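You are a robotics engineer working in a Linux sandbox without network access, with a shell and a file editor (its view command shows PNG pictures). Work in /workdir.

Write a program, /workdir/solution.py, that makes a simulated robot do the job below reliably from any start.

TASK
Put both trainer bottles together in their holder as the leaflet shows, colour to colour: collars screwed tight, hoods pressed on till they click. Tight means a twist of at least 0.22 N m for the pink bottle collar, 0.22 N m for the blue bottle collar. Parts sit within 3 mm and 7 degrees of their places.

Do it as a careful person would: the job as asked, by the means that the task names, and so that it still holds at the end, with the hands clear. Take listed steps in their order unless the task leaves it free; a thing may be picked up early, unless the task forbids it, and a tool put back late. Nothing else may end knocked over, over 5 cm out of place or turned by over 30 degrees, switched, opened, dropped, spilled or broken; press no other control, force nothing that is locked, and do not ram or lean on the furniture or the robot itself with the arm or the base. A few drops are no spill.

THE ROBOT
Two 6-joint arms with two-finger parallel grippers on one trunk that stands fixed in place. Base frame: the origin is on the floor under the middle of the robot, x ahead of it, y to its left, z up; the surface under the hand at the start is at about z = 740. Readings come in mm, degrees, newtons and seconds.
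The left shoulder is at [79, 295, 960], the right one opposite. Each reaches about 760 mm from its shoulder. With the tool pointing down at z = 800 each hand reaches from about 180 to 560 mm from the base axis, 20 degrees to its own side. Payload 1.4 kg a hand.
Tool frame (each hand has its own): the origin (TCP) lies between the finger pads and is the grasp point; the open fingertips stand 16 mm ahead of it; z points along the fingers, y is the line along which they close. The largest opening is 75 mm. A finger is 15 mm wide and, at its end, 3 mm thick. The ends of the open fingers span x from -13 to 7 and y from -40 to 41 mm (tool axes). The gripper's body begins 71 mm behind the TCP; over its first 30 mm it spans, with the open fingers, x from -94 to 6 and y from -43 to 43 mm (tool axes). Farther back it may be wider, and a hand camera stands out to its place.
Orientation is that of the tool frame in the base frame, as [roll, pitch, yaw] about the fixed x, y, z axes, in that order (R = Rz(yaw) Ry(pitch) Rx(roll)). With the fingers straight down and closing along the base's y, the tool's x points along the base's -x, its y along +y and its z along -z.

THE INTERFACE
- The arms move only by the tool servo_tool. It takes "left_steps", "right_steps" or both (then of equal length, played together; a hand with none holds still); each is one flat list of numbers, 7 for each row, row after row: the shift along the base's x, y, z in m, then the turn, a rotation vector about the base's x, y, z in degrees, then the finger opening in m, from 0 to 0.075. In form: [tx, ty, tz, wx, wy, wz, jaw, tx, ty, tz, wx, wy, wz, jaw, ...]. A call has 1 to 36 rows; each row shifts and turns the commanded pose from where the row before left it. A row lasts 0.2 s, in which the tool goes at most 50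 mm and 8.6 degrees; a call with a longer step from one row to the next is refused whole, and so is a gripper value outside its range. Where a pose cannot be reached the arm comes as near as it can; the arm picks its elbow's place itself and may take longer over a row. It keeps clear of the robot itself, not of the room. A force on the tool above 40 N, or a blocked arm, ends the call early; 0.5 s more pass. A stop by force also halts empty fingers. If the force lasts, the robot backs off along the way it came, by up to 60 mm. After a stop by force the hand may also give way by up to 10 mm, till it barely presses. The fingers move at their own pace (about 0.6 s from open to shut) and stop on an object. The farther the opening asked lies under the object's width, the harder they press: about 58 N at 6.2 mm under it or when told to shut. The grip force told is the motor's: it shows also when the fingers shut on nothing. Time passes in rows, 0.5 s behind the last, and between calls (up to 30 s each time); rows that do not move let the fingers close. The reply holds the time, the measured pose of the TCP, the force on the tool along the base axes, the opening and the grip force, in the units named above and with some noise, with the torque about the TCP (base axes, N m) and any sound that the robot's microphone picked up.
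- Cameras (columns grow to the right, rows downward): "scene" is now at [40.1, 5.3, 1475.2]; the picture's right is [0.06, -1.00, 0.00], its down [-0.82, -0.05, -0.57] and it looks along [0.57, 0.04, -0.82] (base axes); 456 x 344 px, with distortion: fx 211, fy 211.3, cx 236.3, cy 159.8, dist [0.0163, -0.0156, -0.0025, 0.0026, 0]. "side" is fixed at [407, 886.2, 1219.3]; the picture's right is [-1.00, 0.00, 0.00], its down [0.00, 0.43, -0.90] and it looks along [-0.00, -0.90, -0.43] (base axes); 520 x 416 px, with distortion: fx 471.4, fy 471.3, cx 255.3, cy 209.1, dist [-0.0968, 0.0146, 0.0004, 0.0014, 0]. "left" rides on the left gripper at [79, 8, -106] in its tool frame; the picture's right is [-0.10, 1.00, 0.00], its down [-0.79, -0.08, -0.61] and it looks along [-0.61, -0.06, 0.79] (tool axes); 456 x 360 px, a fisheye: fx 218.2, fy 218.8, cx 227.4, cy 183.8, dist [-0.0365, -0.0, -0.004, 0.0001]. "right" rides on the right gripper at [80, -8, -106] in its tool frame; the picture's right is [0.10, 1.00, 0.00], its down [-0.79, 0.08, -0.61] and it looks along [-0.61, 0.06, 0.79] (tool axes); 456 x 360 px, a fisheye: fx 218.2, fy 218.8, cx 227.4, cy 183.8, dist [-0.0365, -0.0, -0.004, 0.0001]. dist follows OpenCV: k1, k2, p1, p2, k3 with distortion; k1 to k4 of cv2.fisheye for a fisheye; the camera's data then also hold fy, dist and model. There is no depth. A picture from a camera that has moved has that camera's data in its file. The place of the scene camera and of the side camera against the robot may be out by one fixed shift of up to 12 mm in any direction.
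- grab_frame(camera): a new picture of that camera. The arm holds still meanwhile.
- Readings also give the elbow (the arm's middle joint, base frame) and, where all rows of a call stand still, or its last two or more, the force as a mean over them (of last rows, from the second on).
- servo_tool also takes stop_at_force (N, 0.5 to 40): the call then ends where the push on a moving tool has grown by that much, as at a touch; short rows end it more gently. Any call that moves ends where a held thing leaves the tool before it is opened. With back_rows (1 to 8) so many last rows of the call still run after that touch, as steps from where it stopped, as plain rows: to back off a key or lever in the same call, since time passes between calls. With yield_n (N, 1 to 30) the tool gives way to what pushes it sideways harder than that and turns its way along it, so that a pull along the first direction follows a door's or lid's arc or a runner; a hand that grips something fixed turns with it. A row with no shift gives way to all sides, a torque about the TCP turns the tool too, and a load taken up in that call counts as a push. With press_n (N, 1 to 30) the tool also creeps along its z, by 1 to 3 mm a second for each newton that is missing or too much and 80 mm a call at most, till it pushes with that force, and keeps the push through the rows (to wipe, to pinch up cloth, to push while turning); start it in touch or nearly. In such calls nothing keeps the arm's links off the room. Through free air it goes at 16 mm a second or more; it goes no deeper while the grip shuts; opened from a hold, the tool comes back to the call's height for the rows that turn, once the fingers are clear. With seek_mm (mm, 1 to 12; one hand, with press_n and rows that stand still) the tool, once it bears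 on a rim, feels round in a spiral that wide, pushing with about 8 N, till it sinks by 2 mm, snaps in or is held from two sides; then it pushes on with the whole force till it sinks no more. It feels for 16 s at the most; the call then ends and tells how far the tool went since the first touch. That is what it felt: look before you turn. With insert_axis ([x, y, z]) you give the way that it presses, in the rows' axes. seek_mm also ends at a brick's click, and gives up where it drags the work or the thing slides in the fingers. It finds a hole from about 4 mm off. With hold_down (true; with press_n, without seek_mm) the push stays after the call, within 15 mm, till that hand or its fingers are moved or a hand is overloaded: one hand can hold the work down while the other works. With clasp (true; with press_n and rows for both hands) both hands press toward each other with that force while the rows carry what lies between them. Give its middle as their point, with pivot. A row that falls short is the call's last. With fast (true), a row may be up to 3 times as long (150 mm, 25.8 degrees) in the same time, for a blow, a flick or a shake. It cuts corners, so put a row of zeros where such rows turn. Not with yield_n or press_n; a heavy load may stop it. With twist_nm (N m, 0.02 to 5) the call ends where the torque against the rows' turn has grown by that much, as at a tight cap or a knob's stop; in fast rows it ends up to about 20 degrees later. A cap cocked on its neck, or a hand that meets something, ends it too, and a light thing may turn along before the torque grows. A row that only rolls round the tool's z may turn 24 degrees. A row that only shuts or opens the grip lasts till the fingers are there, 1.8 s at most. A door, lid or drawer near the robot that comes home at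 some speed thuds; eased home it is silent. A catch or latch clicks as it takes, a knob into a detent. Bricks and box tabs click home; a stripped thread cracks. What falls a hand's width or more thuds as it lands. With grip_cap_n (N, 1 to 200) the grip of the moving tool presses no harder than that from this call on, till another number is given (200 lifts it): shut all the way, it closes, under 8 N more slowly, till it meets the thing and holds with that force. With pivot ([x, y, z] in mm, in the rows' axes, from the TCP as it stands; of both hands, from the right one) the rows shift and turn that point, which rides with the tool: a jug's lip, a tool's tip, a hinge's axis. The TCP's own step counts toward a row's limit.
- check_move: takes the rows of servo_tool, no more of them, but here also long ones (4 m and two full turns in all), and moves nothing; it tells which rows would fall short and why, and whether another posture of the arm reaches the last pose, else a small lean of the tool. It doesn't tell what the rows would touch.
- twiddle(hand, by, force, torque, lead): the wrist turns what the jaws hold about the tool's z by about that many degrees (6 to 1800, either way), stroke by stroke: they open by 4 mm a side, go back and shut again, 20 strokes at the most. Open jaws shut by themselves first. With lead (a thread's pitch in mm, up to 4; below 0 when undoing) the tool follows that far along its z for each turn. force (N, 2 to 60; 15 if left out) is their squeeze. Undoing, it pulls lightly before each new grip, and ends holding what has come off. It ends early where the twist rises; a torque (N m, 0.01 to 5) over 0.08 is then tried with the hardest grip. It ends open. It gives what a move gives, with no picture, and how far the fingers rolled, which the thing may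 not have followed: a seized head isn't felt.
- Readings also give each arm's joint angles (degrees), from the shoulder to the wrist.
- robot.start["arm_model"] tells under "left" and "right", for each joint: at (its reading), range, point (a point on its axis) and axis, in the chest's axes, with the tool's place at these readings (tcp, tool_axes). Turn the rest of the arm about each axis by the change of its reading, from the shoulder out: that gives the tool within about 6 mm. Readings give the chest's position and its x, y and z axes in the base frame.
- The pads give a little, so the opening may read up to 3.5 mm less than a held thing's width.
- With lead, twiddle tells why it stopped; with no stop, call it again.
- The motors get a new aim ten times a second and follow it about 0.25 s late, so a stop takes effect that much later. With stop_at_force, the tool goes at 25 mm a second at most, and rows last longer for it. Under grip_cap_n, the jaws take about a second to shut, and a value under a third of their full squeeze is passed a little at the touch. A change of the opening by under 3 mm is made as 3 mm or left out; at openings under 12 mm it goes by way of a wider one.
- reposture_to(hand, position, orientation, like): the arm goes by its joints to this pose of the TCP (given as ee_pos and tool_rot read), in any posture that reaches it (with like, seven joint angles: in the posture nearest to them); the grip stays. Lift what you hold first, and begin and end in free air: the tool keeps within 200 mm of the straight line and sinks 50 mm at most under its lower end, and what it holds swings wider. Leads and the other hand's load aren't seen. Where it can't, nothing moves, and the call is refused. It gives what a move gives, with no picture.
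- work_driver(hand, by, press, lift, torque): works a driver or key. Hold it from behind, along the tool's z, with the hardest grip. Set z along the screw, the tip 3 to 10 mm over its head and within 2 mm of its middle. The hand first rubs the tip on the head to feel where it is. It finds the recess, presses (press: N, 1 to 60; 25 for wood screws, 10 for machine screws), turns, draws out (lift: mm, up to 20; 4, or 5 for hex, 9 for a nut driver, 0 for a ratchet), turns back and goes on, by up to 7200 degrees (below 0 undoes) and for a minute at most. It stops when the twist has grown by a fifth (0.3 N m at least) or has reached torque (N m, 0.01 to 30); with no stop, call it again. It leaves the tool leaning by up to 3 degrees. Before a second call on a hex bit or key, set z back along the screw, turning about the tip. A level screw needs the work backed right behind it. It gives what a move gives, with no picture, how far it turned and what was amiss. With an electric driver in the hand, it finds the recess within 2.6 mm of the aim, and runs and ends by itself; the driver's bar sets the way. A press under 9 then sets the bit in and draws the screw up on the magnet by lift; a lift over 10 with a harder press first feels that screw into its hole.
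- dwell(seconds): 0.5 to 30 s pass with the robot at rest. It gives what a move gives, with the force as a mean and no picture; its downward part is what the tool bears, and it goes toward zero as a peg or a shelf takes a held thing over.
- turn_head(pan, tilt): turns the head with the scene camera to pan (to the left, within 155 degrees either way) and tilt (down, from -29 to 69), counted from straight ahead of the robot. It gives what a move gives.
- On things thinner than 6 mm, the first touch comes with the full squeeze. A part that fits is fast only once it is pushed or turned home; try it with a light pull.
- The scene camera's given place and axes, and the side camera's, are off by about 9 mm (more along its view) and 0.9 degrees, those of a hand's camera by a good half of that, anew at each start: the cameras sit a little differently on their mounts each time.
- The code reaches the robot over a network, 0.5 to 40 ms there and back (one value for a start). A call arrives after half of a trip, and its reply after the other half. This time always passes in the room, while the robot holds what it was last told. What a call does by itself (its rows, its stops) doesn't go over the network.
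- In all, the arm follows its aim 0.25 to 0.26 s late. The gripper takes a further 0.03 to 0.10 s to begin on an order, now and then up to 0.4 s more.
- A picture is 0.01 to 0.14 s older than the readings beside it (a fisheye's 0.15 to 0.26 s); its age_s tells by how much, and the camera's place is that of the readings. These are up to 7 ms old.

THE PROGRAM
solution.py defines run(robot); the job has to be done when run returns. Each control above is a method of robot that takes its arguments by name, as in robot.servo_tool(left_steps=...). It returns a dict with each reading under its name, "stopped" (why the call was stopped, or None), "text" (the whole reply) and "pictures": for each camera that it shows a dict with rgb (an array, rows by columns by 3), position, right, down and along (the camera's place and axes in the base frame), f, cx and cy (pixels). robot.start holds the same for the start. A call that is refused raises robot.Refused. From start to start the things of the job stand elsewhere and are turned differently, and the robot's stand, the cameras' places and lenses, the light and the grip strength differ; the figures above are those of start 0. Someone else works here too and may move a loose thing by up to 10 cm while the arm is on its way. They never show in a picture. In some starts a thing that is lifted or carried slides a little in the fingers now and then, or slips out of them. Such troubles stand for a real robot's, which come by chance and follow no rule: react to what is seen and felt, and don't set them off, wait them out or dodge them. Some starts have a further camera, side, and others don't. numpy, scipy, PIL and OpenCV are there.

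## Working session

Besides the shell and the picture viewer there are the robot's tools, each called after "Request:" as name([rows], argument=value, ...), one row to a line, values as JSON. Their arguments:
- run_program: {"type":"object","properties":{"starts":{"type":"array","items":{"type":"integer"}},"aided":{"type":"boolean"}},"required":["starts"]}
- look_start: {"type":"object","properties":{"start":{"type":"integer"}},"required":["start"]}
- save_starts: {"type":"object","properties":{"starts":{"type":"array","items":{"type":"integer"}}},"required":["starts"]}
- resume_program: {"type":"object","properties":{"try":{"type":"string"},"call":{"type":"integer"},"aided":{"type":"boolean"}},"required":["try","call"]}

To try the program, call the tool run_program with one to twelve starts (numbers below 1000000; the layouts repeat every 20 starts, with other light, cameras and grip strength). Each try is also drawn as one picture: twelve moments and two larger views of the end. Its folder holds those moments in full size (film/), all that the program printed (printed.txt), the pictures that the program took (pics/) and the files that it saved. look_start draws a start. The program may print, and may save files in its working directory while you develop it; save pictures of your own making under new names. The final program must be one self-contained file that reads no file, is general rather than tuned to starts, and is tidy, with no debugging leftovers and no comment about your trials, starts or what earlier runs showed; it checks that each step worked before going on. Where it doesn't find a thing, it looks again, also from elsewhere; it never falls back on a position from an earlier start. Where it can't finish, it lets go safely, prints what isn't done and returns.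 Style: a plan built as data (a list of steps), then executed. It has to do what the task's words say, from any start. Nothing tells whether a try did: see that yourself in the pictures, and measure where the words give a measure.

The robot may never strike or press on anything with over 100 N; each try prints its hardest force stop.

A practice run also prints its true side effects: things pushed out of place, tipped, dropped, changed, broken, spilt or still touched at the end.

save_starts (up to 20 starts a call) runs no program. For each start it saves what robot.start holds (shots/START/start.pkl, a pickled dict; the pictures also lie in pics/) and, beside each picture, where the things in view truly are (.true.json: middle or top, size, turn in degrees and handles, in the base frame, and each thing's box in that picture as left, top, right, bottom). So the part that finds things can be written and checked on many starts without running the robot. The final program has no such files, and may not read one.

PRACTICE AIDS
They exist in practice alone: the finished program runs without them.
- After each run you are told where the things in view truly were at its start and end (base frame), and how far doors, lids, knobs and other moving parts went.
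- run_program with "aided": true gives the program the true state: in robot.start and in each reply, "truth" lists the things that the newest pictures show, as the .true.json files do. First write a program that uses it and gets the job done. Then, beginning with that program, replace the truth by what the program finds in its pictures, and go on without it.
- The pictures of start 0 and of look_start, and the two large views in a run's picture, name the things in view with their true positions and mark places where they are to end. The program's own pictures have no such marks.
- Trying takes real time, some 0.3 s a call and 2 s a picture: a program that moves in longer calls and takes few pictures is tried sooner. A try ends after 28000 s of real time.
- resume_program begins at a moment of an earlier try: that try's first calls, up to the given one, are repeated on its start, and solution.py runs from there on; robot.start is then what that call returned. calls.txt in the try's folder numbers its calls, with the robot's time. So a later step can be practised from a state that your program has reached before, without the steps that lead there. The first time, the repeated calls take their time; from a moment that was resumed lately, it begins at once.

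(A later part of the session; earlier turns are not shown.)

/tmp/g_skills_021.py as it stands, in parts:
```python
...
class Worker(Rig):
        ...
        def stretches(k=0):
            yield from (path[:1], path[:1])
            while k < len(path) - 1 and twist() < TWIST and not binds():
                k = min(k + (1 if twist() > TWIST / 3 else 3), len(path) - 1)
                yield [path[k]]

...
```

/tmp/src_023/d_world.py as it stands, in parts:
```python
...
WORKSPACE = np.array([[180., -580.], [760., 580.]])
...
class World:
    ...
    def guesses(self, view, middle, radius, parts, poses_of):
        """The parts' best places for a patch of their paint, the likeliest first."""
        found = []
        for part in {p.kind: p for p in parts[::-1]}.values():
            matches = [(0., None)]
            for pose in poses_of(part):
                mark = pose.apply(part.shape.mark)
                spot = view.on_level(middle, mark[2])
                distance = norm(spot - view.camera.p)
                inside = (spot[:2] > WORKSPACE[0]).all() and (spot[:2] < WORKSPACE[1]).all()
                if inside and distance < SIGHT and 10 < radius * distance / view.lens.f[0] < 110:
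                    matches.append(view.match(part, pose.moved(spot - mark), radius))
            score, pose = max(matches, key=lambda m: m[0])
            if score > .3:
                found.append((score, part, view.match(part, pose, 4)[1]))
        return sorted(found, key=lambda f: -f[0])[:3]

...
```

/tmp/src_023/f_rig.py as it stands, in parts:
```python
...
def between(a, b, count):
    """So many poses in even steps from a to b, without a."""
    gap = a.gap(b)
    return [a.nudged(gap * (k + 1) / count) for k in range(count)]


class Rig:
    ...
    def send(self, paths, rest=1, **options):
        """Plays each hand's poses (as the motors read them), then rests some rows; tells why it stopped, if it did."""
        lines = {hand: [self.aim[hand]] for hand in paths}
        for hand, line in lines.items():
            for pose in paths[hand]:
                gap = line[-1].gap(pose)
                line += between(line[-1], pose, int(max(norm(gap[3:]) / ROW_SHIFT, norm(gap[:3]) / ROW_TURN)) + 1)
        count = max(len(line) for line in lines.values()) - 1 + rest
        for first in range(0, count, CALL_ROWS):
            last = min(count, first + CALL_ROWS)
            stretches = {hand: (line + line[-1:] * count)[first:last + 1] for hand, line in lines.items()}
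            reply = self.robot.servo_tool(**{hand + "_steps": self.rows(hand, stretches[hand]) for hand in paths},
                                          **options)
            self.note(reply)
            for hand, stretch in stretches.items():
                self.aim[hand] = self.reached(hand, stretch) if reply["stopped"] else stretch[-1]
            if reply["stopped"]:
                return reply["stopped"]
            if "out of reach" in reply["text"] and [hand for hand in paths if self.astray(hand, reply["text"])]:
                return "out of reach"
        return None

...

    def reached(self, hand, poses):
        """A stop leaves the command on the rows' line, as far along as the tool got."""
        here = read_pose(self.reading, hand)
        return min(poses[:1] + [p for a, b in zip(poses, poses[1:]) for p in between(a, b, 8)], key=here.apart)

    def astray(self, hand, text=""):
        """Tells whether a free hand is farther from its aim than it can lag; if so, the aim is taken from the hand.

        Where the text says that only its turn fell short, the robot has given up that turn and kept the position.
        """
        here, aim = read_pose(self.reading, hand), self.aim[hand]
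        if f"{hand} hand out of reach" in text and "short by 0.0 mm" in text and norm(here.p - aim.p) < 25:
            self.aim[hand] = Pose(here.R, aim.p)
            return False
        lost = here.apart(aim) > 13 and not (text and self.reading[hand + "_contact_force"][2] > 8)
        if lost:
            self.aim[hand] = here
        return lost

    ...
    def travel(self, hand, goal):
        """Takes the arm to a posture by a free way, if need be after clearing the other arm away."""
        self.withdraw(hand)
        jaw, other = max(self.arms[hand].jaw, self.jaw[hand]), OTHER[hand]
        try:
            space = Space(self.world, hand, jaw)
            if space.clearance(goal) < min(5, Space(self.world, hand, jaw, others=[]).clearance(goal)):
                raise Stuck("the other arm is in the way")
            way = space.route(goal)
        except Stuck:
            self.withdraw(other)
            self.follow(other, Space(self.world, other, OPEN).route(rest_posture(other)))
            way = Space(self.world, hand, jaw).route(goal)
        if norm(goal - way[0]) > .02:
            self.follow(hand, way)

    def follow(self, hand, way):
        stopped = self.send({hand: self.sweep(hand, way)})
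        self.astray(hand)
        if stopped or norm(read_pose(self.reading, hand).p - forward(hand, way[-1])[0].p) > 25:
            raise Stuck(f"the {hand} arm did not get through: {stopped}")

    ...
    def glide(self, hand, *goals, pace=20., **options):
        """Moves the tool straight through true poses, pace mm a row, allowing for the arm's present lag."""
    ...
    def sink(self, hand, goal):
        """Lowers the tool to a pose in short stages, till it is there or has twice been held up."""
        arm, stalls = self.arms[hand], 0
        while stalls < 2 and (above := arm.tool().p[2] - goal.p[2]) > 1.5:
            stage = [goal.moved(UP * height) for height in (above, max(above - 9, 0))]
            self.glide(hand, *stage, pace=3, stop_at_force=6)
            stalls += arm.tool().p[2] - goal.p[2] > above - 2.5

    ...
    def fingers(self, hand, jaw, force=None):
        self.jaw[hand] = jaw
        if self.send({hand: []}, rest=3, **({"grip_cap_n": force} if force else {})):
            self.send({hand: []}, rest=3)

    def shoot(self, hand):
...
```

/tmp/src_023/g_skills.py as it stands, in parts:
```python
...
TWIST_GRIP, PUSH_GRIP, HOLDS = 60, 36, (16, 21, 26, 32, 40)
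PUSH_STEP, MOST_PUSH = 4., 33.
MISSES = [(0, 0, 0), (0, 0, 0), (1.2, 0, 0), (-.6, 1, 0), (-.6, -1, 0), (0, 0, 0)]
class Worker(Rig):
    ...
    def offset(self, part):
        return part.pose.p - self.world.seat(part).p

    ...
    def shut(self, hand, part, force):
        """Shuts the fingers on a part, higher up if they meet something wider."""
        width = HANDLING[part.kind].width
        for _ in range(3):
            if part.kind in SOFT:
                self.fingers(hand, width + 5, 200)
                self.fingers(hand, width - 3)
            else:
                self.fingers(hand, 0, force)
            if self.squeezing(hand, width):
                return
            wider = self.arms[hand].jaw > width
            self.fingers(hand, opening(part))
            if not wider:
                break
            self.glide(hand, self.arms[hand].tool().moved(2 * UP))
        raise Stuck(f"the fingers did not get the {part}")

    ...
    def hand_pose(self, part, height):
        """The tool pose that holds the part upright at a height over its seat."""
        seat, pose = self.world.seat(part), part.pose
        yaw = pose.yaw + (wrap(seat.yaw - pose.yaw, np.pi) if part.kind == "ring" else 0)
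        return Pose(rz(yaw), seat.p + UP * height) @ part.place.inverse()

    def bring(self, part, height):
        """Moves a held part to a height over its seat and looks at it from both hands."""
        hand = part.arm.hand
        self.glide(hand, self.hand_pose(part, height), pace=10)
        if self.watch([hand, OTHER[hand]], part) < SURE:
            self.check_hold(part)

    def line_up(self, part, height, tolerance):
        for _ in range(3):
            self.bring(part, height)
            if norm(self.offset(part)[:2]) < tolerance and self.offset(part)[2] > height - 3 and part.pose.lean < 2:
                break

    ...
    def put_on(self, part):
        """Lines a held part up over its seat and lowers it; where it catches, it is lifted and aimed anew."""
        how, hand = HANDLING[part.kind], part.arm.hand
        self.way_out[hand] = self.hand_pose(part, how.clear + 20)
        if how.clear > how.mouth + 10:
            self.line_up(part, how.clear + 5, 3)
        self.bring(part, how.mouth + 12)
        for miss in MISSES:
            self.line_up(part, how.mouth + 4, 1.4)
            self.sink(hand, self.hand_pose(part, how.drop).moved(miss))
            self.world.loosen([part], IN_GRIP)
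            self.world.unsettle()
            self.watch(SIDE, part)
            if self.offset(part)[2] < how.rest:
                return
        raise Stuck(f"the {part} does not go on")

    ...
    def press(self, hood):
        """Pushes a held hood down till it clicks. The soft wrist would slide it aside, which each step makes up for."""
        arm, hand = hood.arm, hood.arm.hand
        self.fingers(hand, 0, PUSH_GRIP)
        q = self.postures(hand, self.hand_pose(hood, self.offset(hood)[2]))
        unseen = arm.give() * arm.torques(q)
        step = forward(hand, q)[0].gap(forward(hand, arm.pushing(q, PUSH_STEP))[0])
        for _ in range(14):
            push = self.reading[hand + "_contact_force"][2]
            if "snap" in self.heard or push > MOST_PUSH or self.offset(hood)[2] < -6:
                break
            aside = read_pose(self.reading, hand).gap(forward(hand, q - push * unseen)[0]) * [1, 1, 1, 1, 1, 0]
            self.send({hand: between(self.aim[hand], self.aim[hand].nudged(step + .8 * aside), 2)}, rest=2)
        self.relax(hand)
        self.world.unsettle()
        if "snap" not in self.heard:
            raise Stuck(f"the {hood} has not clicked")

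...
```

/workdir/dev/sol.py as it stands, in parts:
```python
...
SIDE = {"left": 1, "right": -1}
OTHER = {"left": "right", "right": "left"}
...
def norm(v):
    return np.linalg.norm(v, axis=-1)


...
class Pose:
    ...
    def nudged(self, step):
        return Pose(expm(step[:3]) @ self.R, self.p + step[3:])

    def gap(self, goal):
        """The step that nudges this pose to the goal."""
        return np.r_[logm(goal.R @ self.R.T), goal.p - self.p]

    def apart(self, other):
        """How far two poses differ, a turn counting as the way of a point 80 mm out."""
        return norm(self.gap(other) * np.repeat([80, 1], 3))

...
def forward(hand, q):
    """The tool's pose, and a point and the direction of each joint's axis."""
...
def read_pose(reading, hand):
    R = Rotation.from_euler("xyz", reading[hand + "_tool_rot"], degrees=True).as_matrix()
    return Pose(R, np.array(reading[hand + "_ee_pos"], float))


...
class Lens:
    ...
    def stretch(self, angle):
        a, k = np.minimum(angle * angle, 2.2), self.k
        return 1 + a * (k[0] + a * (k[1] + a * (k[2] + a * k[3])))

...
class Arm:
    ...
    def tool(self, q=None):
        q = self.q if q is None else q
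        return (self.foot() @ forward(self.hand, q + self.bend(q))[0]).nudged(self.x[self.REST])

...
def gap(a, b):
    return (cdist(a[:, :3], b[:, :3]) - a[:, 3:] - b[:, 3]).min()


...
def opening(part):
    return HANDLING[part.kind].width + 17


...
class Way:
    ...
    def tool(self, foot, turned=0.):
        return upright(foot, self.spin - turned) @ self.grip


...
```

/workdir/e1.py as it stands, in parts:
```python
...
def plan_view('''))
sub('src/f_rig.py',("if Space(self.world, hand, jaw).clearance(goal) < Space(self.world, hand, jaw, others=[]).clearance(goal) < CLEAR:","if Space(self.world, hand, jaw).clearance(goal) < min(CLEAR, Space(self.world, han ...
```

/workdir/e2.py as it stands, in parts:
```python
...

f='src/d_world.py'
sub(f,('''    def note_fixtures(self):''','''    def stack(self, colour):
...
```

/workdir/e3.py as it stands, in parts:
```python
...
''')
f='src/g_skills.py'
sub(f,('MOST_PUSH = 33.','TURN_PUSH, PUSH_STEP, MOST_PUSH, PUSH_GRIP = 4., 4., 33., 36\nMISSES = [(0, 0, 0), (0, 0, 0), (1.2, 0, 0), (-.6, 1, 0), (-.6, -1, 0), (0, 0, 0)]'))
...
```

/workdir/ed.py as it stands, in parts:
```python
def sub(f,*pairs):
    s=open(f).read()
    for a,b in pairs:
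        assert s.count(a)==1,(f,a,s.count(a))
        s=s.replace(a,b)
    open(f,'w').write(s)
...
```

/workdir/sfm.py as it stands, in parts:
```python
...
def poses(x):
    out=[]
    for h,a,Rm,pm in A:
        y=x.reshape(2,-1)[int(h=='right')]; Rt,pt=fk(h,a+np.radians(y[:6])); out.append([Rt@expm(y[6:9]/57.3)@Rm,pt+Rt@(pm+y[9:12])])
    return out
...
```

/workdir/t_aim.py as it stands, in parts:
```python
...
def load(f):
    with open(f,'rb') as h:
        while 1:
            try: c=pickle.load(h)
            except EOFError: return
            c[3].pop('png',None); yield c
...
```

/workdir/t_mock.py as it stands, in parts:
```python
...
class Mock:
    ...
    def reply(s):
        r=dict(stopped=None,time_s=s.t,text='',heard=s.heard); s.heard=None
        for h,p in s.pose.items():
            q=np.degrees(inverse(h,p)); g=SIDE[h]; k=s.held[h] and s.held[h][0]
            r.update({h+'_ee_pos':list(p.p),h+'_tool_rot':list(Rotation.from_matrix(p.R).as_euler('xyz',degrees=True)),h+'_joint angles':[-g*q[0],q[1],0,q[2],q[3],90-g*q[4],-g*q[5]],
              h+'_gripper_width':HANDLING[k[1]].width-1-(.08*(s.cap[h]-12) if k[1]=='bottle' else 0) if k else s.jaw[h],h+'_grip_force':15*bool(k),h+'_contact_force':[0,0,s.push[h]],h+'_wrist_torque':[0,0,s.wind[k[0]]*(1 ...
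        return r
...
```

```bash
cd /workdir; cat > t_aim5.py <<'E'
import sys,pickle,glob; sys.path.insert(0,'/workdir/dev')
from sol import *
np.set_printoptions(precision=1, suppress=True, linewidth=200)
for f in sorted(glob.glob('/tmp/calls_%s*'%sys.argv[1])):
    st,C=pickle.load(open(f,'rb')); aim={h:read_pose(st,h) for h in SIDE}; ok={h:True for h in SIDE}; D=[]
    for n,name,kw,e in C:
        if name!='servo_tool': continue
        for h in SIDE:
            if h+'_steps' in kw:
                S=np.reshape(kw[h+'_steps'],(-1,7))
                for r in S: aim[h]=aim[h].nudged(np.r_[np.radians(r[3:6]),r[:3]*1000])
                here=read_pose(e,h)
                if e['stopped']: ok[h]=False; aim[h]=here; continue
                if 'out of reach' in e['text']:
                    ok[h]=False; print(f[-7:-4],n,h,'REACH',[l for l in e['text'].split('\n') if 'reach' in l], here.gap(aim[h])[3:]); aim[h]=here; continue
                if norm(S[:,:3].sum(0))>.08 and norm(S[-1,:6])==0 and here.apart(aim[h])>8:
                    g=here.gap(aim[h]); print(f[-7:-4],n,h,ok[h],len(S),g[3:],np.degrees(g[:3]),e[h+'_contact_force'],len([k for k in kw if 'steps' in k]))
E
python3 t_aim5.py 023 | cut -c1-330 | head -70
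```

```text
100 438 right False 6 [-33.1 -38.4 -44.1] [-11.6   8.3  -1.6] [0.7, 0.8, 19.4] 1
100 455 right False 5 [ -5.   -6.9 -12.1] [-2.1  1.6 -0.3] [1.2, 0.2, 7.2] 1
100 707 left False 6 [-45.5  36.1 -55.7] [10.8 13.1 -1.7] [2.2, -0.1, 17.8] 1
100 711 left False 5 [ -9.5   5.8 -13.2] [ 1.5  2.2 -0.7] [-0.2, 0.4, 6.0] 1
100 753 left False 6 [-49.3  37.9 -56.7] [11.2 14.3 -1.2] [0.4, -0.3, 20.1] 1
100 769 left False 5 [-10.5   7.7 -15. ] [ 1.9  2.7 -0.2] [-1.4, 0.9, 5.3] 1
102 186 right True 17 [4.3 2.4 6.5] [ 0.6 -1.9  0.6] [4.1, 3.3, 1.0] 1
102 467 left False 6 [-48.5  37.  -63.6] [11.2 14.5 -0.3] [0.7, -0.1, 17.9] 1
102 480 left False 5 [ -9.2   6.  -14.5] [2.2 2.9 0.3] [-4.9, 2.6, 8.1] 1
102 700 right False 6 [-36.9 -36.6 -54.3] [-10.1  11.7  -2.5] [2.2, 1.0, 20.1] 1
102 722 right False 5 [ -8.6  -7.1 -16.7] [-1.5  3.  -0.4] [-2.9, -4.2, 6.6] 1
102 849 right False 11 [-6.1 -3.7  1. ] [-1.3  2.4 -0.4] [-0.2, -0.7, -0.5] 2
102 995 right False 11 [-8.3 -4.9 -0.1] [-1.5  2.1 -0.4] [-2.9, -1.6, -1.6] 2
105 628 left True 6 [-41.9  32.3 -58.7] [10.1 13.  -1.9] [-1.0, 1.5, 21.8] 1
105 640 left True 5 [ -8.3   7.  -15.7] [ 2.   3.  -0.2] [-6.1, 4.0, 8.3] 1
106 385 right False 11 [5.4 3.2 4.4] [ 1.  -1.3  0.2] [1.0, -0.2, -0.6] 2
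106 442 right False 11 [5.2 3.5 4.8] [ 1.  -1.2  0.4] [2.2, -0.1, 0.4] 2
106 480 right False 12 [3.1 5.1 4.8] [ 1.  -1.4  0.1] [1.7, -1.7, 0.2] 2
106 489 left REACH ['left hand out of reach, approached as far as the arm can: row 23 (row 23: joint 4 at its end (1 is at the shoulder); short by 6.0 mm and 3.0 degrees)'] [ -0.8   0.3 -23.6]
108 488 left False 6 [-35.9  33.1 -49.9] [10.5 11.   2.6] [-1.3, 1.2, 21.0] 1
109 834 right False 6 [-32.9 -42.1 -56.6] [-10.9  12.4  -3.5] [-2.6, -1.7, 19.2] 1
109 848 right False 5 [ -4.   -8.5 -13.7] [-1.7  2.7 -1. ] [-0.5, -2.6, 5.7] 1
110 437 right False 6 [-32.8 -42.7 -43.1] [-11.2   8.7  -1.1] [1.6, 1.2, 17.4] 1
110 452 right False 5 [ -6.2  -6.9 -11.5] [-1.9  1.8 -0.6] [-2.9, -3.0, 5.2] 1
110 644 left False 6 [-33.8  44.6 -43. ] [11.6  9.6 -0. ] [-0.1, 0.1, 19.1] 1
110 657 left False 5 [ -8.    7.4 -10.8] [1.8 2.7 0.1] [-1.4, 1.6, 5.9] 1
```

```bash
cd /workdir; cat > t_tq.py <<'E'
"""Teat grips: opening before and after, force, and whether it was lost."""
import sys,pickle,glob; sys.path.insert(0,'/workdir/dev')
from sol import *
np.set_printoptions(precision=1, suppress=True, linewidth=200)
for f in sorted(glob.glob('/tmp/calls_%s*'%sys.argv[1])):
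    st,C=pickle.load(open(f,'rb')); C=[c for c in C if c[1]=='servo_tool']
    for i,(n,name,kw,e) in enumerate(C):
        if kw.get('grip_cap_n')==200:
            h='left' if 'left_steps' in kw else 'right'; p0=read_pose(e,h); out=[]
            for n2,_,kw2,e2 in C[i-1:i+5]:
                if h+'_steps' in kw2: out.append('%.0f>%.1f/%.1f%s'%(kw2[h+'_steps'][6]*1000,e2[h+'_gripper_width'],e2[h+'_grip_force'],' LOST' if e2['stopped'] and 'held' in e2['stopped'] else ''))
            print(f[-7:-4],n,h[0],'tilt %.0f'%(180-p0.lean),' '.join(out))
E
python3 t_tq.py 023; grep -n "tighten" runs/023_start100/out.txt; awk '/===== tighten/{f++} f==1{print; n++} n>30{exit}' runs/023_start100/out.txt | cut -c1-200
```

```text
100 210 l tilt 20 28>26.9/0.1 16>15.8/0.0 8>8.8/6.7 8>8.8/6.4 8>8.8/7.1
100 242 r tilt 31 28>27.0/0.0 16>16.0/0.1 8>9.0/5.8 8>9.0/5.6 8>9.0/5.6
101 215 l tilt 8 28>27.1/0.0 16>16.1/0.0 8>12.0/0.1 LOST 8>8.8/7.7 8>8.8/7.7
101 247 r tilt 33 28>27.6/0.0 16>15.6/0.1 8>8.6/7.1 8>8.6/7.0 8>8.6/7.2
102 214 l tilt 48 28>26.9/0.0 16>15.9/0.0 8>9.0/6.9 8>9.0/7.1 8>9.0/7.4
102 244 r tilt 42 28>29.4/0.1 16>15.4/0.0 8>9.2/9.4 LOST 8>8.7/7.0 8>8.7/6.7
103 208 l tilt 13 28>27.3/0.1 16>16.1/0.0 8>11.5/0.7 LOST 8>8.7/7.4 8>8.7/7.5
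103 237 r tilt 35 28>27.0/0.0 16>16.1/0.1 8>11.5/0.7 LOST 8>8.7/7.1 8>8.7/6.9
104 206 l tilt 10 28>27.2/0.1 16>16.0/0.1 8>8.2/12.4 8>8.2/13.1 8>8.2/12.6
104 234 r tilt 22 28>29.8/0.0 16>15.8/0.0 8>8.6/6.1 8>8.6/6.4 8>8.6/6.6
105 215 l tilt 27 28>28.6/0.1 16>15.7/0.0 8>8.5/7.0 8>8.5/6.3 8>8.3/6.1
105 249 r tilt 22 28>26.8/0.1 16>15.8/0.1 8>8.6/5.9 8>8.6/6.1 8>8.6/6.5
106 219 l tilt 27 28>26.9/0.2 16>16.0/0.0 8>8.6/6.2 8>8.6/6.2 8>8.6/6.2
106 248 r tilt 19 28>26.9/0.0 16>16.0/0.1 8>10.1/4.8 LOST 8>8.6/7.3 8>8.6/7.1
107 211 l tilt 9 28>27.0/0.1 16>16.1/0.2 8>11.8/0.0 LOST 8>9.0/6.0 8>9.0/5.9
107 241 r tilt 10 28>27.3/0.1 16>16.1/0.1 8>7.8/14.4 LOST 8>8.4/7.7 8>8.4/7.5
108 233 l tilt 43 28>26.9/0.1 16>15.9/0.0 8>9.0/6.0 8>9.0/5.8 8>9.0/6.3
108 263 r tilt 9 28>26.9/0.0 16>16.1/0.0 8>9.2/5.4 8>9.2/5.2 8>9.2/5.9
109 206 l tilt 16 28>27.2/0.0 16>16.0/0.1 8>7.1/36.3 LOST 8>7.5/22.3 8>8.8/0.1 75>75.1/0.1
109 237 l tilt 7 28>27.9/0.1 16>16.0/0.1 8>7.1/36.0 LOST 8>7.5/20.4 8>7.8/0.1 75>75.1/0.1
109 269 l tilt 27 28>28.2/0.1 16>16.3/0.0 8>9.9/7.8 LOST 8>7.5/22.1 LOST 8>8.5/0.0 75>75.1/0.1
109 300 l tilt 35 28>28.2/0.1 16>16.3/0.2 8>9.5/8.4 LOST 8>8.8/6.2 8>8.8/6.6
109 332 l tilt 44 28>27.9/0.0 16>16.0/0.2 8>7.5/21.9 LOST 8>9.2/6.0 8>8.8/5.4 8>8.8/5.5
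110 223 l tilt 16 28>29.6/0.0 16>15.7/0.0 8>8.7/6.9 8>8.7/6.8 8>8.7/6.8
110 255 r tilt 10 28>27.0/0.2 16>15.9/0.0 8>8.7/5.7 8>8.7/5.4 8>8.7/6.2
114 213 l tilt 10 28>27.0/0.0 16>16.0/0.0 8>8.9/4.9 8>8.9/4.3 8>8.9/5.2
114 242 r tilt 22 28>29.8/0.0 16>15.8/0.1 8>8.8/6.6 8>8.8/6.6 8>8.8/6.7
261:===== tighten pink collar call 401 t=481.1 cpu=83
283:#### state tighten_pink_collar call 459 t=569.2
373:===== tighten blue collar call 650 t=848.7 cpu=134
398:  FAIL tighten blue collar the fingers did not get the blue bottle 
399:#### state fail_tighten_blue_collar_710 call 710 t=946.7
417:===== tighten blue collar call 734 t=974.1 cpu=154
432:#### state tighten_blue_collar call 773 t=1036.0
===== tighten pink collar call 401 t=481.1 cpu=83
  handles 26.4
  look 407 l pwe9 pbo8 pri9 pte7 pco9 pho10 bwe9 bbo9 bri9 bst0 bte9 
  look 409 l pwe9 pbo8 pri9 pte8 pco9 pho10 bwe9 bbo10 bri9 bst0 bte9 
  look 411 l pwe9 pbo8 pri10 pte7 pco9 pho10 bwe9 bbo9 bri9 bst0 bte9 
   fingers left 0 60 n412 z 867.9 lag [ 2.8 -1.1  0.5] [ 0.4 -1.  -0.5] F [0.6, -0.8, 1.6] T [0.0, 0.01, -0.02] w 50.6 g 57.8
   twisted n416 z 867.7 lag [ 2.7  0.4 -0.5] [-0.6  0.4 -0.7] F [-1.0, -0.4, 3.1] T [-0.01, 0.06, 0.03] w 50.6 g 57.9
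   fingers left 68.5 None n418 z 867.1 lag [1.7 1.2 0.6] [-0.1  0.5 -0.3] F [0.1, 0.6, 1.4] T [-0.01, 0.04, -0.03] w 68.6 g 0.0
  handles 81.0
  look 425 l pwe9 pbo5 pri9 pte8 pco8 bwe7 bbo4 bri8 bst0 bte9 bco10 
  look 427 l pwe9 pbo5 pri10 pte9 pco9 bwe5 bbo5 bri7 bst0 bte9 bco10 
  look 429 l pwe7 pbo5 pri9 pte7 pco9 bwe8 bbo4 bri6 bst0 bte9 bco10 
  look 431 r pwe8 pbo4 pri8 pte10 pco6 
  look 433 r pwe9 pbo5 pri8 pte9 pco8 bri10 
  look 435 r pwe10 pbo5 pri8 pte8 pco9 bri10 bte8 
   fingers right 0 60 n437 z 866.6 lag [0.2 3.5 0.1] [ 0.9 -0.8  1.1] F [-1.3, -0.5, 0.5] T [0.02, -0.03, -0.04] w 49.9 g 57.6
   fingers left 0 16 n440 z 814.7 lag [ 2.4 -0.8  1.8] [ 0.6 -0.6  0.2] F [1.6, -0.1, -0.5] T [-0.08, 0.04, 0.03] w 52.6 g 12.0
   fingers left 0 21 n451 z 814.7 lag [ 3.  -0.1  1.8] [ 0.9 -0.4  0.2] F [-1.8, 0.5, -0.2] T [-0.07, 0.08, -0.12] w 50.9 g 16.8
  wring std 27.0 [(438, 68.6, 0.1, 19.4, 0.03, 0.02, None), (439, 68.6, 0.0, 21.7, 0.03, 0.01, None), (440, 52.6, 12.0, 21.9, -0.01, -0.02, None), (441, 52.6, 11.9, 22.5, 0.36, 0.26, None), (442, 52.6
   fingers left 70 None n454 z 814.8 lag [ 3.1 -0.5  1.7] [ 0.8 -0.3  0.2] F [2.1, 0.0, -0.3] T [0.01, -0.02, -0.03] w 69.4 g 0.1
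   twisted n454 z 851.0 lag [-44.5 -52.5 -54.8] [-14.   11.2  -1.4] F [1.1, 2.4, 21.5] T [0.23, 0.15, 0.14] w 49.9 g 58.1
   fingers right 68.5 None n457 z 861.6 lag [1.7 3.4 1.4] [ 0.6 -0.7  0.3] F [3.0, 2.6, 0.4] T [0.03, -0.02, 0.01] w 69.0 g 0.0
#### state tighten_pink_collar call 459 t=569.2
===== align pink ring call 459 t=569.2 cpu=95
  handles 73.8
  look 464 l pwe9 pbo1 pri9 pte6 pco9 pho10 bwe8 bbo7 bri9 bst1 bte9 
  look 466 l pwe9 pbo2 pri10 pte8 pco8 pho10 bwe9 bbo8 bri9 bst0 bte10 
  look 468 l pwe9 pbo2 pri10 pte8 pco9 pho10 bwe10 bbo9 bri9 bst0 bte9 
   fingers left 0 60 n469 z 868.5 lag [1.8 0.6 0.7] [ 0.4 -1.  -0.4] F [-0.1, -0.1, 0.9] T [-0.01, 0.0, 0.03] w 50.7 g 57.5
   twisted n473 z 868.6 lag [ 1.3  0.9 -0.2] [-0.3  0.8 -0.8] F [4.0, -1.9, 3.4] T [-0.06, 0.05, 0.05] w 50.7 g 58.4
   fingers left 68.5 None n475 z 867.8 lag [2.1 0.3 0.8] [-0.4  0.5 -0.1] F [1.2, -0.1, 1.3] T [-0.03, 0.04, 0.02] w 68.6 g 0.1
```

```bash
cd /workdir; grep -H "FAIL" runs/01[3-9]*/out.txt runs/02*/out.txt | cut -c1-150 | sed 's/runs\///; s/\/out.txt//' | awk '{print}' | head -90; grep -H "HEARD" runs/0*/out.txt | grep -v -i "snap\|click" | cut -c1-160 | head -30
```

```text
013_start60:  FAIL fit pink ring the left hand does not get to the pink ring
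013_start60:  FAIL fit pink ring the left hand does not get to the pink ring
013_start60:  FAIL fit pink ring the left hand does not get to the pink ring
013_start60:  FAIL fit pink ring the left hand does not get to the pink ring
013_start60:  FAIL fit pink ring the left hand does not get to the pink ring
013_start61:  FAIL fit pink ring the left hand does not get to the pink ring
013_start61:  FAIL fit pink ring the left hand does not get to the pink ring
013_start61:  FAIL fit pink ring the left hand does not get to the pink ring
013_start61:  FAIL fit pink ring the left hand does not get to the pink ring
013_start61:  FAIL fit pink ring the left hand does not get to the pink ring
013_start62:  FAIL screw_down pink collar the handles of the pink ring don't show
013_start62:  FAIL click pink hood the pink hood has not clicked
013_start62:  FAIL click pink hood the pink hood has not clicked
013_start62:  FAIL click pink hood the pink hood has not clicked
013_start62:  FAIL click pink hood the pink hood has not clicked
013_start63:  FAIL fit pink ring the left hand does not get to the pink ring
013_start63:  FAIL fit pink ring the left hand does not get to the pink ring
013_start63:  FAIL fit pink ring the left hand does not get to the pink ring
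013_start63:  FAIL fit pink ring the left hand does not get to the pink ring
013_start63:  FAIL fit blue ring the right hand does not get to the blue ring
013_start63:  FAIL fit blue ring the right hand does not get to the blue ring
013_start63:  FAIL fit blue ring the right hand does not get to the blue ring
013_start63:  FAIL fit blue ring the right hand does not get to the blue ring
013_start63:  FAIL fit blue ring the right hand does not get to the blue ring
013_start64:  FAIL fit blue ring the right arm did not get through: None
013_start65:  FAIL fit pink ring out of the left arm's reach
013_start65:  FAIL fit pink ring out of the left arm's reach
013_start65:  FAIL fit pink ring out of the left arm's reach
013_start65:  FAIL fit pink ring out of the left arm's reach
013_start65:  FAIL fit pink ring out of the left arm's reach
013_start66:  FAIL fit pink ring the pink ring has left the hand
013_start67:  FAIL fit pink ring the left arm did not get through: None
013_start68:  FAIL fit blue ring the right hand does not get to the blue ring
013_start68:  FAIL fit blue ring out of the right arm's reach
013_start68:  FAIL fit blue ring out of the right arm's reach
013_start68:  FAIL fit blue ring out of the right arm's reach
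013_start68:  FAIL fit blue ring out of the right arm's reach
013_start69:  FAIL fit pink ring the left hand does not get to the pink ring
013_start69:  FAIL fit pink ring the left hand does not get to the pink ring
013_start69:  FAIL fit blue ring the blue ring does not go on
013_start69:  FAIL fit blue straw the blue straw has left the hand
013_start69:  FAIL fit blue straw no way to the seat of the blue straw with this grip
013_start70:  FAIL fit pink ring the left hand does not get to the pink ring
013_start70:  FAIL fit pink ring the left hand does not get to the pink ring
013_start70:  FAIL fit pink ring the left hand does not get to the pink ring
013_start70:  FAIL fit pink ring the left hand does not get to the pink ring
013_start70:  FAIL fit pink ring the left hand does not get to the pink ring
013_start71:  FAIL fit pink bottle the right arm did not get through: None
015_start72:  FAIL fit pink teat no way to the seat of the pink teat with this grip
015_start72:  FAIL fit pink teat no way to the seat of the pink teat with this grip
015_start72:  FAIL fit pink teat no way to the seat of the pink teat with this grip
015_start73:  FAIL tighten blue collar the blue bottle is not where it was
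015_start73:  FAIL tighten blue collar the blue bottle is not where it was
015_start74:  FAIL tighten pink collar the pink collar does not get tight
015_start75:  FAIL tighten blue collar the blue bottle is not where it was
015_start75:  FAIL tighten blue collar the blue bottle is not where it was
015_start75:  FAIL tighten blue collar the handles of the blue ring don't show
015_start76:  FAIL tighten pink collar the pink bottle is not where it was
015_start77:  FAIL screw_down blue collar the blue collar does not go down its thread
015_start77:  FAIL screw_down blue collar the blue collar does not go down its thread
015_start78:  FAIL tighten pink collar the pink bottle is not where it was
015_start78:  FAIL tighten pink collar the pink bottle is not where it was
015_start78:  FAIL tighten pink collar the pink bottle is not where it was
015_start79:  FAIL tighten blue collar the blue bottle is not where it was
015_start80:  FAIL tighten pink collar the pink bottle is not where it was
015_start81:  FAIL fit pink bottle the pink well is not where it was
015_start81:  FAIL fit blue ring out of the right arm's reach
015_start81:  FAIL fit blue ring no way to the seat of the blue ring with this grip
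015_start81:  FAIL tighten blue collar the handles of the blue ring don't show
015_start81:  FAIL tighten blue collar the blue bottle is not where it was
015_start81:  FAIL tighten blue collar the blue bottle is not where it was
015_start82:  FAIL screw_down pink collar the handles of the pink ring don't show
015_start82:  FAIL screw_down pink collar the pink collar is not where it was
015_start82:  FAIL screw_down pink collar the pink collar is not where it was
015_start83:  FAIL fit blue teat no way to the seat of the blue teat with this grip
015_start83:  FAIL fit blue teat the blue teat is not where it was
015_start83:  FAIL fit blue teat no way to the seat of the blue teat with this grip
016_start84:  FAIL fit pink teat the pink teat has left the hand 
016_start85:  FAIL fit pink bottle the pink well is not where it was 
016_start93:  FAIL fit blue teat the blue teat has left the hand 
021_start84:  FAIL fit pink teat the pink teat has left the hand 
021_start84:  FAIL tighten pink collar the pink collar does not get tight 
021_start84:  FAIL tighten pink collar the pink bottle is not where it was 
021_start84:  FAIL tighten pink collar the pink collar does not get tight 
021_start85:  FAIL tighten pink collar the pink collar does not get tight 
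021_start85:  FAIL tighten pink collar the pink collar does not get tight 
021_start85:  FAIL tighten pink collar the pink collar does not get tight 
021_start87:  FAIL tighten blue collar the blue collar does not get tight 
021_start87:  FAIL tighten blue collar the blue collar does not get tight 
021_start89:  FAIL tighten blue collar the blue collar does not get tight 
```

```bash
cd /workdir; sed -n 373,400p runs/023_start100/out.txt | cut -c1-200; python3 /tmp/t1.py 023_start100 680-710 | cut -c1-200
```

```text
===== tighten blue collar call 650 t=848.7 cpu=134
  handles 72.4
  look 656 r pte4 pco9 bbo8 bri9 bte9 bco7 
  look 658 r bwe9 bbo9 bri9 bte8 bco9 
  look 660 r bwe9 bbo9 bri9 bte8 bco10 
   fingers right 0 60 n662 z 866.1 lag [-2.6  1.2 -4.8] [ 0.6 -0.3  0.7] F [2.8, 0.8, 1.9] T [-0.08, 0.04, 0.02] w 50.4 g 57.8
   twisted n666 z 865.1 lag [-4.3  2.6 -6.9] [-0.3  0.3  0.3] F [-3.0, -4.0, 1.5] T [-0.02, -0.01, 0.02] w 50.2 g 59.0
   fingers right 68.5 None n668 z 867.5 lag [-1.7  1.5 -2.4] [-0.2 -0.2  0.4] F [1.6, 2.4, -0.2] T [0.03, 0.02, 0.02] w 68.3 g 0.0
  handles 123.6
  look 676 r pwe7 pbo9 pri9 pte4 pco8 bbo9 bri10 bte9 bco7 
  look 678 r pwe7 pbo9 pri9 pte8 pco7 bwe8 bbo9 bri9 bte8 bco7 
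  look 680 r pwe8 pbo9 pri8 pte7 pco9 bwe9 bbo9 bri9 bte5 bco8 
   fingers right 0 60 n681 z 865.7 lag [-3.9  2.6 -4.4] [-0.2 -0.7  0.5] F [-2.1, -1.8, -0.2] T [0.01, -0.06, -0.05] w 49.9 g 58.3
   twisted n683 z 864.7 lag [-6.1  0.1 -8.9] [-0.9  0.6  0. ] F [-1.6, -2.8, 2.4] T [0.0, 0.0, 0.04] w 49.9 g 57.7
   fingers right 68.5 None n685 z 867.9 lag [-3.   1.3 -3.2] [-0.  -0.6  0.3] F [-1.1, -0.2, -0.5] T [-0.04, -0.01, 0.0] w 69.0 g 0.1
  handles 105.4
  look 692 r pbo8 pri9 pco7 bwe7 bbo7 bri8 bte7 bco8 
  look 694 r pbo6 pri9 pco9 bwe6 bbo4 bri9 bte7 bco8 
  look 696 r pbo6 pri10 bwe7 bbo3 bri9 bte5 bco8 
  look 700 l pbo8 pri10 pte7 pco10 bwe9 bbo8 bri9 bte8 bco9 
  look 702 l pwe8 pbo9 pri9 pte7 pco7 bwe10 bbo8 bri9 bte8 bco9 
  look 704 l pwe9 pbo10 pri9 pte8 pco9 bwe8 bbo8 bri9 bte8 bco9 bho10 
   fingers left 0 60 n706 z 864.0 lag [2.7 1.  1.5] [ 0.2 -1.5 -0.6] F [0.5, -0.2, 0.0] T [-0.06, -0.04, 0.03] w 50.7 g 58.1
   fingers right 0 16 n709 z 1004.9 lag [-1.9  0.9 -2.8] [-0.3 -0.2  0.7] F [0.6, -0.6, -0.3] T [0.01, -0.01, 0.02] w 0.5 g 0.1
   fingers right 70 None n710 z 1004.8 lag [-1.9  0.9 -2.7] [-0.3 -0.2  0.7] F [-0.2, 0.1, -0.5] T [0.04, -0.01, -0.01] w 69.4 g 0.0
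  FAIL tighten blue collar the fingers did not get the blue bottle 
#### state fail_tighten_blue_collar_710 call 710 t=946.7
  RECOVER 710
681 r 3 [0. 0. 0.] [0. 0. 0.] jaw 0.0 {'grip_cap_n': 60} [482.8, -0.1, 867.4] [173.3, 54.9, -148.6] [-2.1, -1.8, -0.2] 49.9 58.3  
682 r 3 [-3.7 -0.1 -4.7] [-0.7  1.1 -6.3] jaw 0.0 {'twist_nm': 0.3} [480.3, 3.3, 866.7] [173.3, 54.6, -154.6] [-0.6, -0.8, 1.3] 49.9 58.1  
683 r 3 [-0.7  1.6 -1. ] [ -0.1   0.2 -12.3] jaw 0.0 {'twist_nm': 0.3} [480.6, 3.9, 866.2] [172.9, 54.7, -167.1] [-1.6, -2.8, 2.4] 49.9 57.7  
684 r 3 [ 6.1 -0.1  8.9] [ 0.9 -0.6 -0. ] jaw 0.0 {} [482.5, 2.5, 868.9] [172.9, 54.0, -167.4] [2.0, 2.3, -0.5] 49.9 57.8  
685 r 3 [0. 0. 0.] [0. 0. 0.] jaw 68.5 {} [483.6, 2.6, 869.4] [172.6, 54.1, -167.6] [-1.1, -0.2, -0.5] 69.0 0.1  
688 r 4 [ 1.2 -0.5 42.9] [ 0.1  0.1 -0.1] jaw 68.5 {} [483.6, 2.3, 910.9] [172.5, 54.2, -167.7] [-0.7, -0.8, -1.8] 69.0 0.0  
689 r 17 [-138.6 -435.5   90.6] [ -2.3  32.8 -43.5] jaw 68.5 {} [348.2, -433.2, 1003.7] [-180.0, 20.0, 154.3] [3.6, -0.5, 0.7] 69.0 0.1  
690 l 16 [ -75.7 -218.   -44.6] [-16.8 -28.9  51.7] jaw 68.5 {} [478.3, 4.3, 909.8] [-172.1, 60.4, 173.0] [0.0, 0.3, 1.1] 68.6 0.2  
691 r 17 [ 161.4  388.  -157.5] [ 69.5  52.9 -29.5] jaw 68.5 {} [507.1, -46.5, 846.5] [-174.7, -56.5, 97.4] [0.9, 0.3, 0.0] 69.0 0.2  
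693 r 3 [ -9.2  24.  -17.3] [ 0.2 -0.2  0.4] jaw 68.5 {} [498.6, -21.5, 827.9] [-175.2, -56.6, 98.5] [1.8, 0.3, 0.4] 69.0 0.0  
695 r 4 [ -5.9  19.3 -12.6] [ 0.1  0.1 -0.2] jaw 68.5 {'stop_at_force': 10} [492.3, -2.2, 814.5] [-174.5, -56.8, 97.4] [1.9, 0.7, -0.8] 69.0 0.0  
697 r 5 [ 10.7 -39.7  28.7] [-0.2 -0.3  0.2] jaw 68.5 {} [502.5, -42.3, 842.7] [-174.4, -56.8, 97.5] [0.6, 0.1, -0.1] 69.0 0.0  
698 r 17 [-157.  -391.5  158.8] [-69.3 -53.2  29. ] jaw 68.5 {} [346.1, -432.3, 1003.2] [179.5, 19.8, 154.0] [1.7, -1.0, 1.2] 69.0 0.1  
699 l 4 [-0.3 -0.4  0.4] [-0. -0.  0.] jaw 68.5 {} [477.2, 3.3, 908.4] [-171.9, 60.4, 173.6] [-2.0, 1.4, -0.1] 68.6 0.0  
701 l 3 [  3.3  -0.2 -21.7] [ 0.1 -1.5 -0.4] jaw 68.5 {} [480.0, 3.2, 887.2] [-172.1, 61.8, 173.1] [-0.7, -0.5, 1.4] 68.6 0.1  
703 l 4 [  0.8   0.8 -23.7] [ 0.2  0.  -0.1] jaw 68.5 {'stop_at_force': 10} [481.7, 2.1, 863.8] [-172.1, 61.9, 173.1] [0.2, 0.3, 2.0] 68.6 0.1  
705 l 2 [-0.4  1.8 -0. ] [0.1 0.1 0. ] jaw 68.5 {'stop_at_force': 10} [481.7, 4.3, 863.1] [-172.7, 61.8, 172.7] [0.7, -1.4, -0.4] 68.6 0.0  
706 l 3 [0. 0. 0.] [0. 0. 0.] jaw 0.0 {'grip_cap_n': 60} [481.9, 4.7, 863.2] [-172.9, 61.9, 172.3] [0.5, -0.2, 0.0] 50.7 58.1  
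707 l 6 [-54.4  36.3 -69.3] [11.7 15.8 -1.8] jaw 0.0 {} [473.2, 7.4, 850.3] [-174.7, 59.7, 170.1] [2.2, -0.1, 17.8] 50.7 57.9  
708 l 4 [-10.4   7.5  -9.2] [ 2.   2.7 -0.2] jaw 0.0 {} [472.7, 8.3, 847.0] [-175.0, 59.5, 169.7] [1.0, -1.1, 19.9] 50.7 58.1  
709 r 3 [0. 0. 0.] [0. 0. 0.] jaw 0.0 {'grip_cap_n': 16} [345.2, -433.0, 1002.5] [179.8, 19.7, 154.2] [0.6, -0.6, -0.3] 0.5 0.1  
710 r 3 [0. 0. 0.] [0. 0. 0.] jaw 70.0 {} [345.2, -433.0, 1002.4] [179.8, 19.7, 154.2] [-0.2, 0.1, -0.5] 69.4 0.0  
```

```bash
cd /workdir; rm -rf /tmp/src_023b; cp -r src /tmp/src_023b; cat > e7.py <<'E'
from ed import *
sub('src/f_rig.py',
("""            for hand, stretch in stretches.items():
                self.aim[hand] = self.reached(hand, stretch) if reply["stopped"] else stretch[-1]
""","""            for hand, stretch in stretches.items():
                self.aim[hand] = read_pose(reply, hand) if reply["stopped"] else stretch[-1]
"""),
('''    def reached(self, hand, poses):
        """A stop leaves the command on the rows' line, as far along as the tool got."""
        here = read_pose(self.reading, hand)
        return min(poses[:1] + [p for a, b in zip(poses, poses[1:]) for p in between(a, b, 8)], key=here.apart)

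''',''),
("lost = here.apart(aim) > 13 and not","lost = here.apart(aim) > (13 if text else 10) and not"),
("""        jaw, other = max(self.arms[hand].jaw, self.jaw[hand]), OTHER[hand]
        try:
""","""        arm, other = self.arms[hand], OTHER[hand]
        if arm.tool().apart(arm.tool(goal)) < 7:
            return
        jaw = max(arm.jaw, self.jaw[hand])
        try:
"""),
("""        if norm(goal - way[0]) > .02:
            self.follow(hand, way)
""","""        self.follow(hand, way)
"""),
("""        if self.send({hand: []}, rest=3, **({"grip_cap_n": force} if force else {})):
            self.send({hand: []}, rest=3)
""","""        for _ in range(4):
            if not self.send({hand: []}, rest=3, **({"grip_cap_n": force} if force else {})):
                break

    def pinch(self, hand, width):
        \"\"\"Closes the fingers lightly on something soft and thin, and waits till they have found that opening.\"\"\"
        self.fingers(hand, width + 5, 200)
        for _ in range(6):
            self.fingers(hand, width - 3)
            if 3 < self.reading[hand + "_grip_force"] < 14:
                break
"""))
sub('src/g_skills.py',
("""                self.fingers(hand, width + 5, 200)
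                self.fingers(hand, width - 3)
""","""                self.pinch(hand, width)
"""),
("""        self.glide(hand, self.hand_pose(part, height), pace=10)
        if self.watch""","""        self.glide(hand, self.hand_pose(part, height), pace=10)
        self.astray(hand)
        if self.watch"""),
("""            self.line_up(part, how.mouth + 4, 1.4)
            self.sink(""","""            self.line_up(part, how.mouth + 4, 1.4)
            if norm(self.offset(part)[:2]) > 3.5:
                continue
            self.sink("""),
("""            if "snap" in self.heard or push > MOST_PUSH or self.offset(hood)[2] < -6:
                break
            aside = read_pose(self.reading, hand).gap(forward(hand, q - push * unseen)[0]) * [1, 1, 1, 1, 1, 0]
            self.send({hand: between(self.aim[hand], self.aim[hand].nudged(step + .8 * aside), 2)}, rest=2)
""","""            *aside, sunk = read_pose(self.reading, hand).gap(forward(hand, q - push * unseen)[0])
            if "snap" in self.heard or push > MOST_PUSH or sunk > MOST_SINK:
                break
            self.send({hand: between(self.aim[hand], self.aim[hand].nudged(step + .8 * np.r_[aside, 0]), 2)}, rest=2)
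"""),
("PUSH_STEP, MOST_PUSH = 4., 33.","PUSH_STEP, MOST_PUSH, MOST_SINK = 4., 33., 10."))
sub('src/d_world.py',
("inside = (spot[:2] > WORKSPACE[0]).all() and (spot[:2] < WORKSPACE[1]).all()",
 "inside = (spot[:2] > WORKSPACE[0]).all() and (spot[:2] < WORKSPACE[1]).all() and spot[0] < self.back + 100"))
E
python3 e7.py; python3 build.py; awk 'length>120{print FILENAME": "FNR}' src/*.py; cat t_all.sh; python3 - <<'E'
import pickle,glob
for f in sorted(glob.glob('/workdir/runs/023_*/state_survey.pkl')):
    d=pickle.load(open(f,'rb'))['world']; print(f[-26:-17],round(d['back']),max(round(v[0][1][0]) for v in d['parts'].values() if v[0]))
E
```

```text
src/d_world.py: 202
cd /workdir; rm -rf /tmp/mock; mkdir -p /tmp/mock; export OMP_NUM_THREADS=1 OPENBLAS_NUM_THREADS=1
(seq 0 19 | xargs -P2 -I{} sh -c 'python3 t_mock.py {} > /tmp/mock/{}.txt 2>&1'); for i in $(seq 0 19); do sed 's/np.float64//g;s/array//g' /tmp/mock/$i.txt | grep -v "^Both" | tail -6 | tr '\n' ' ' | cut -c1-400; echo; done
_start100 624 593
_start101 561 503
_start102 603 631
_start103 569 554
_start104 466 408
_start105 615 556
_start106 586 577
_start107 468 507
_start108 589 521
_start109 623 574
_start110 504 489
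_start114 467 495
```

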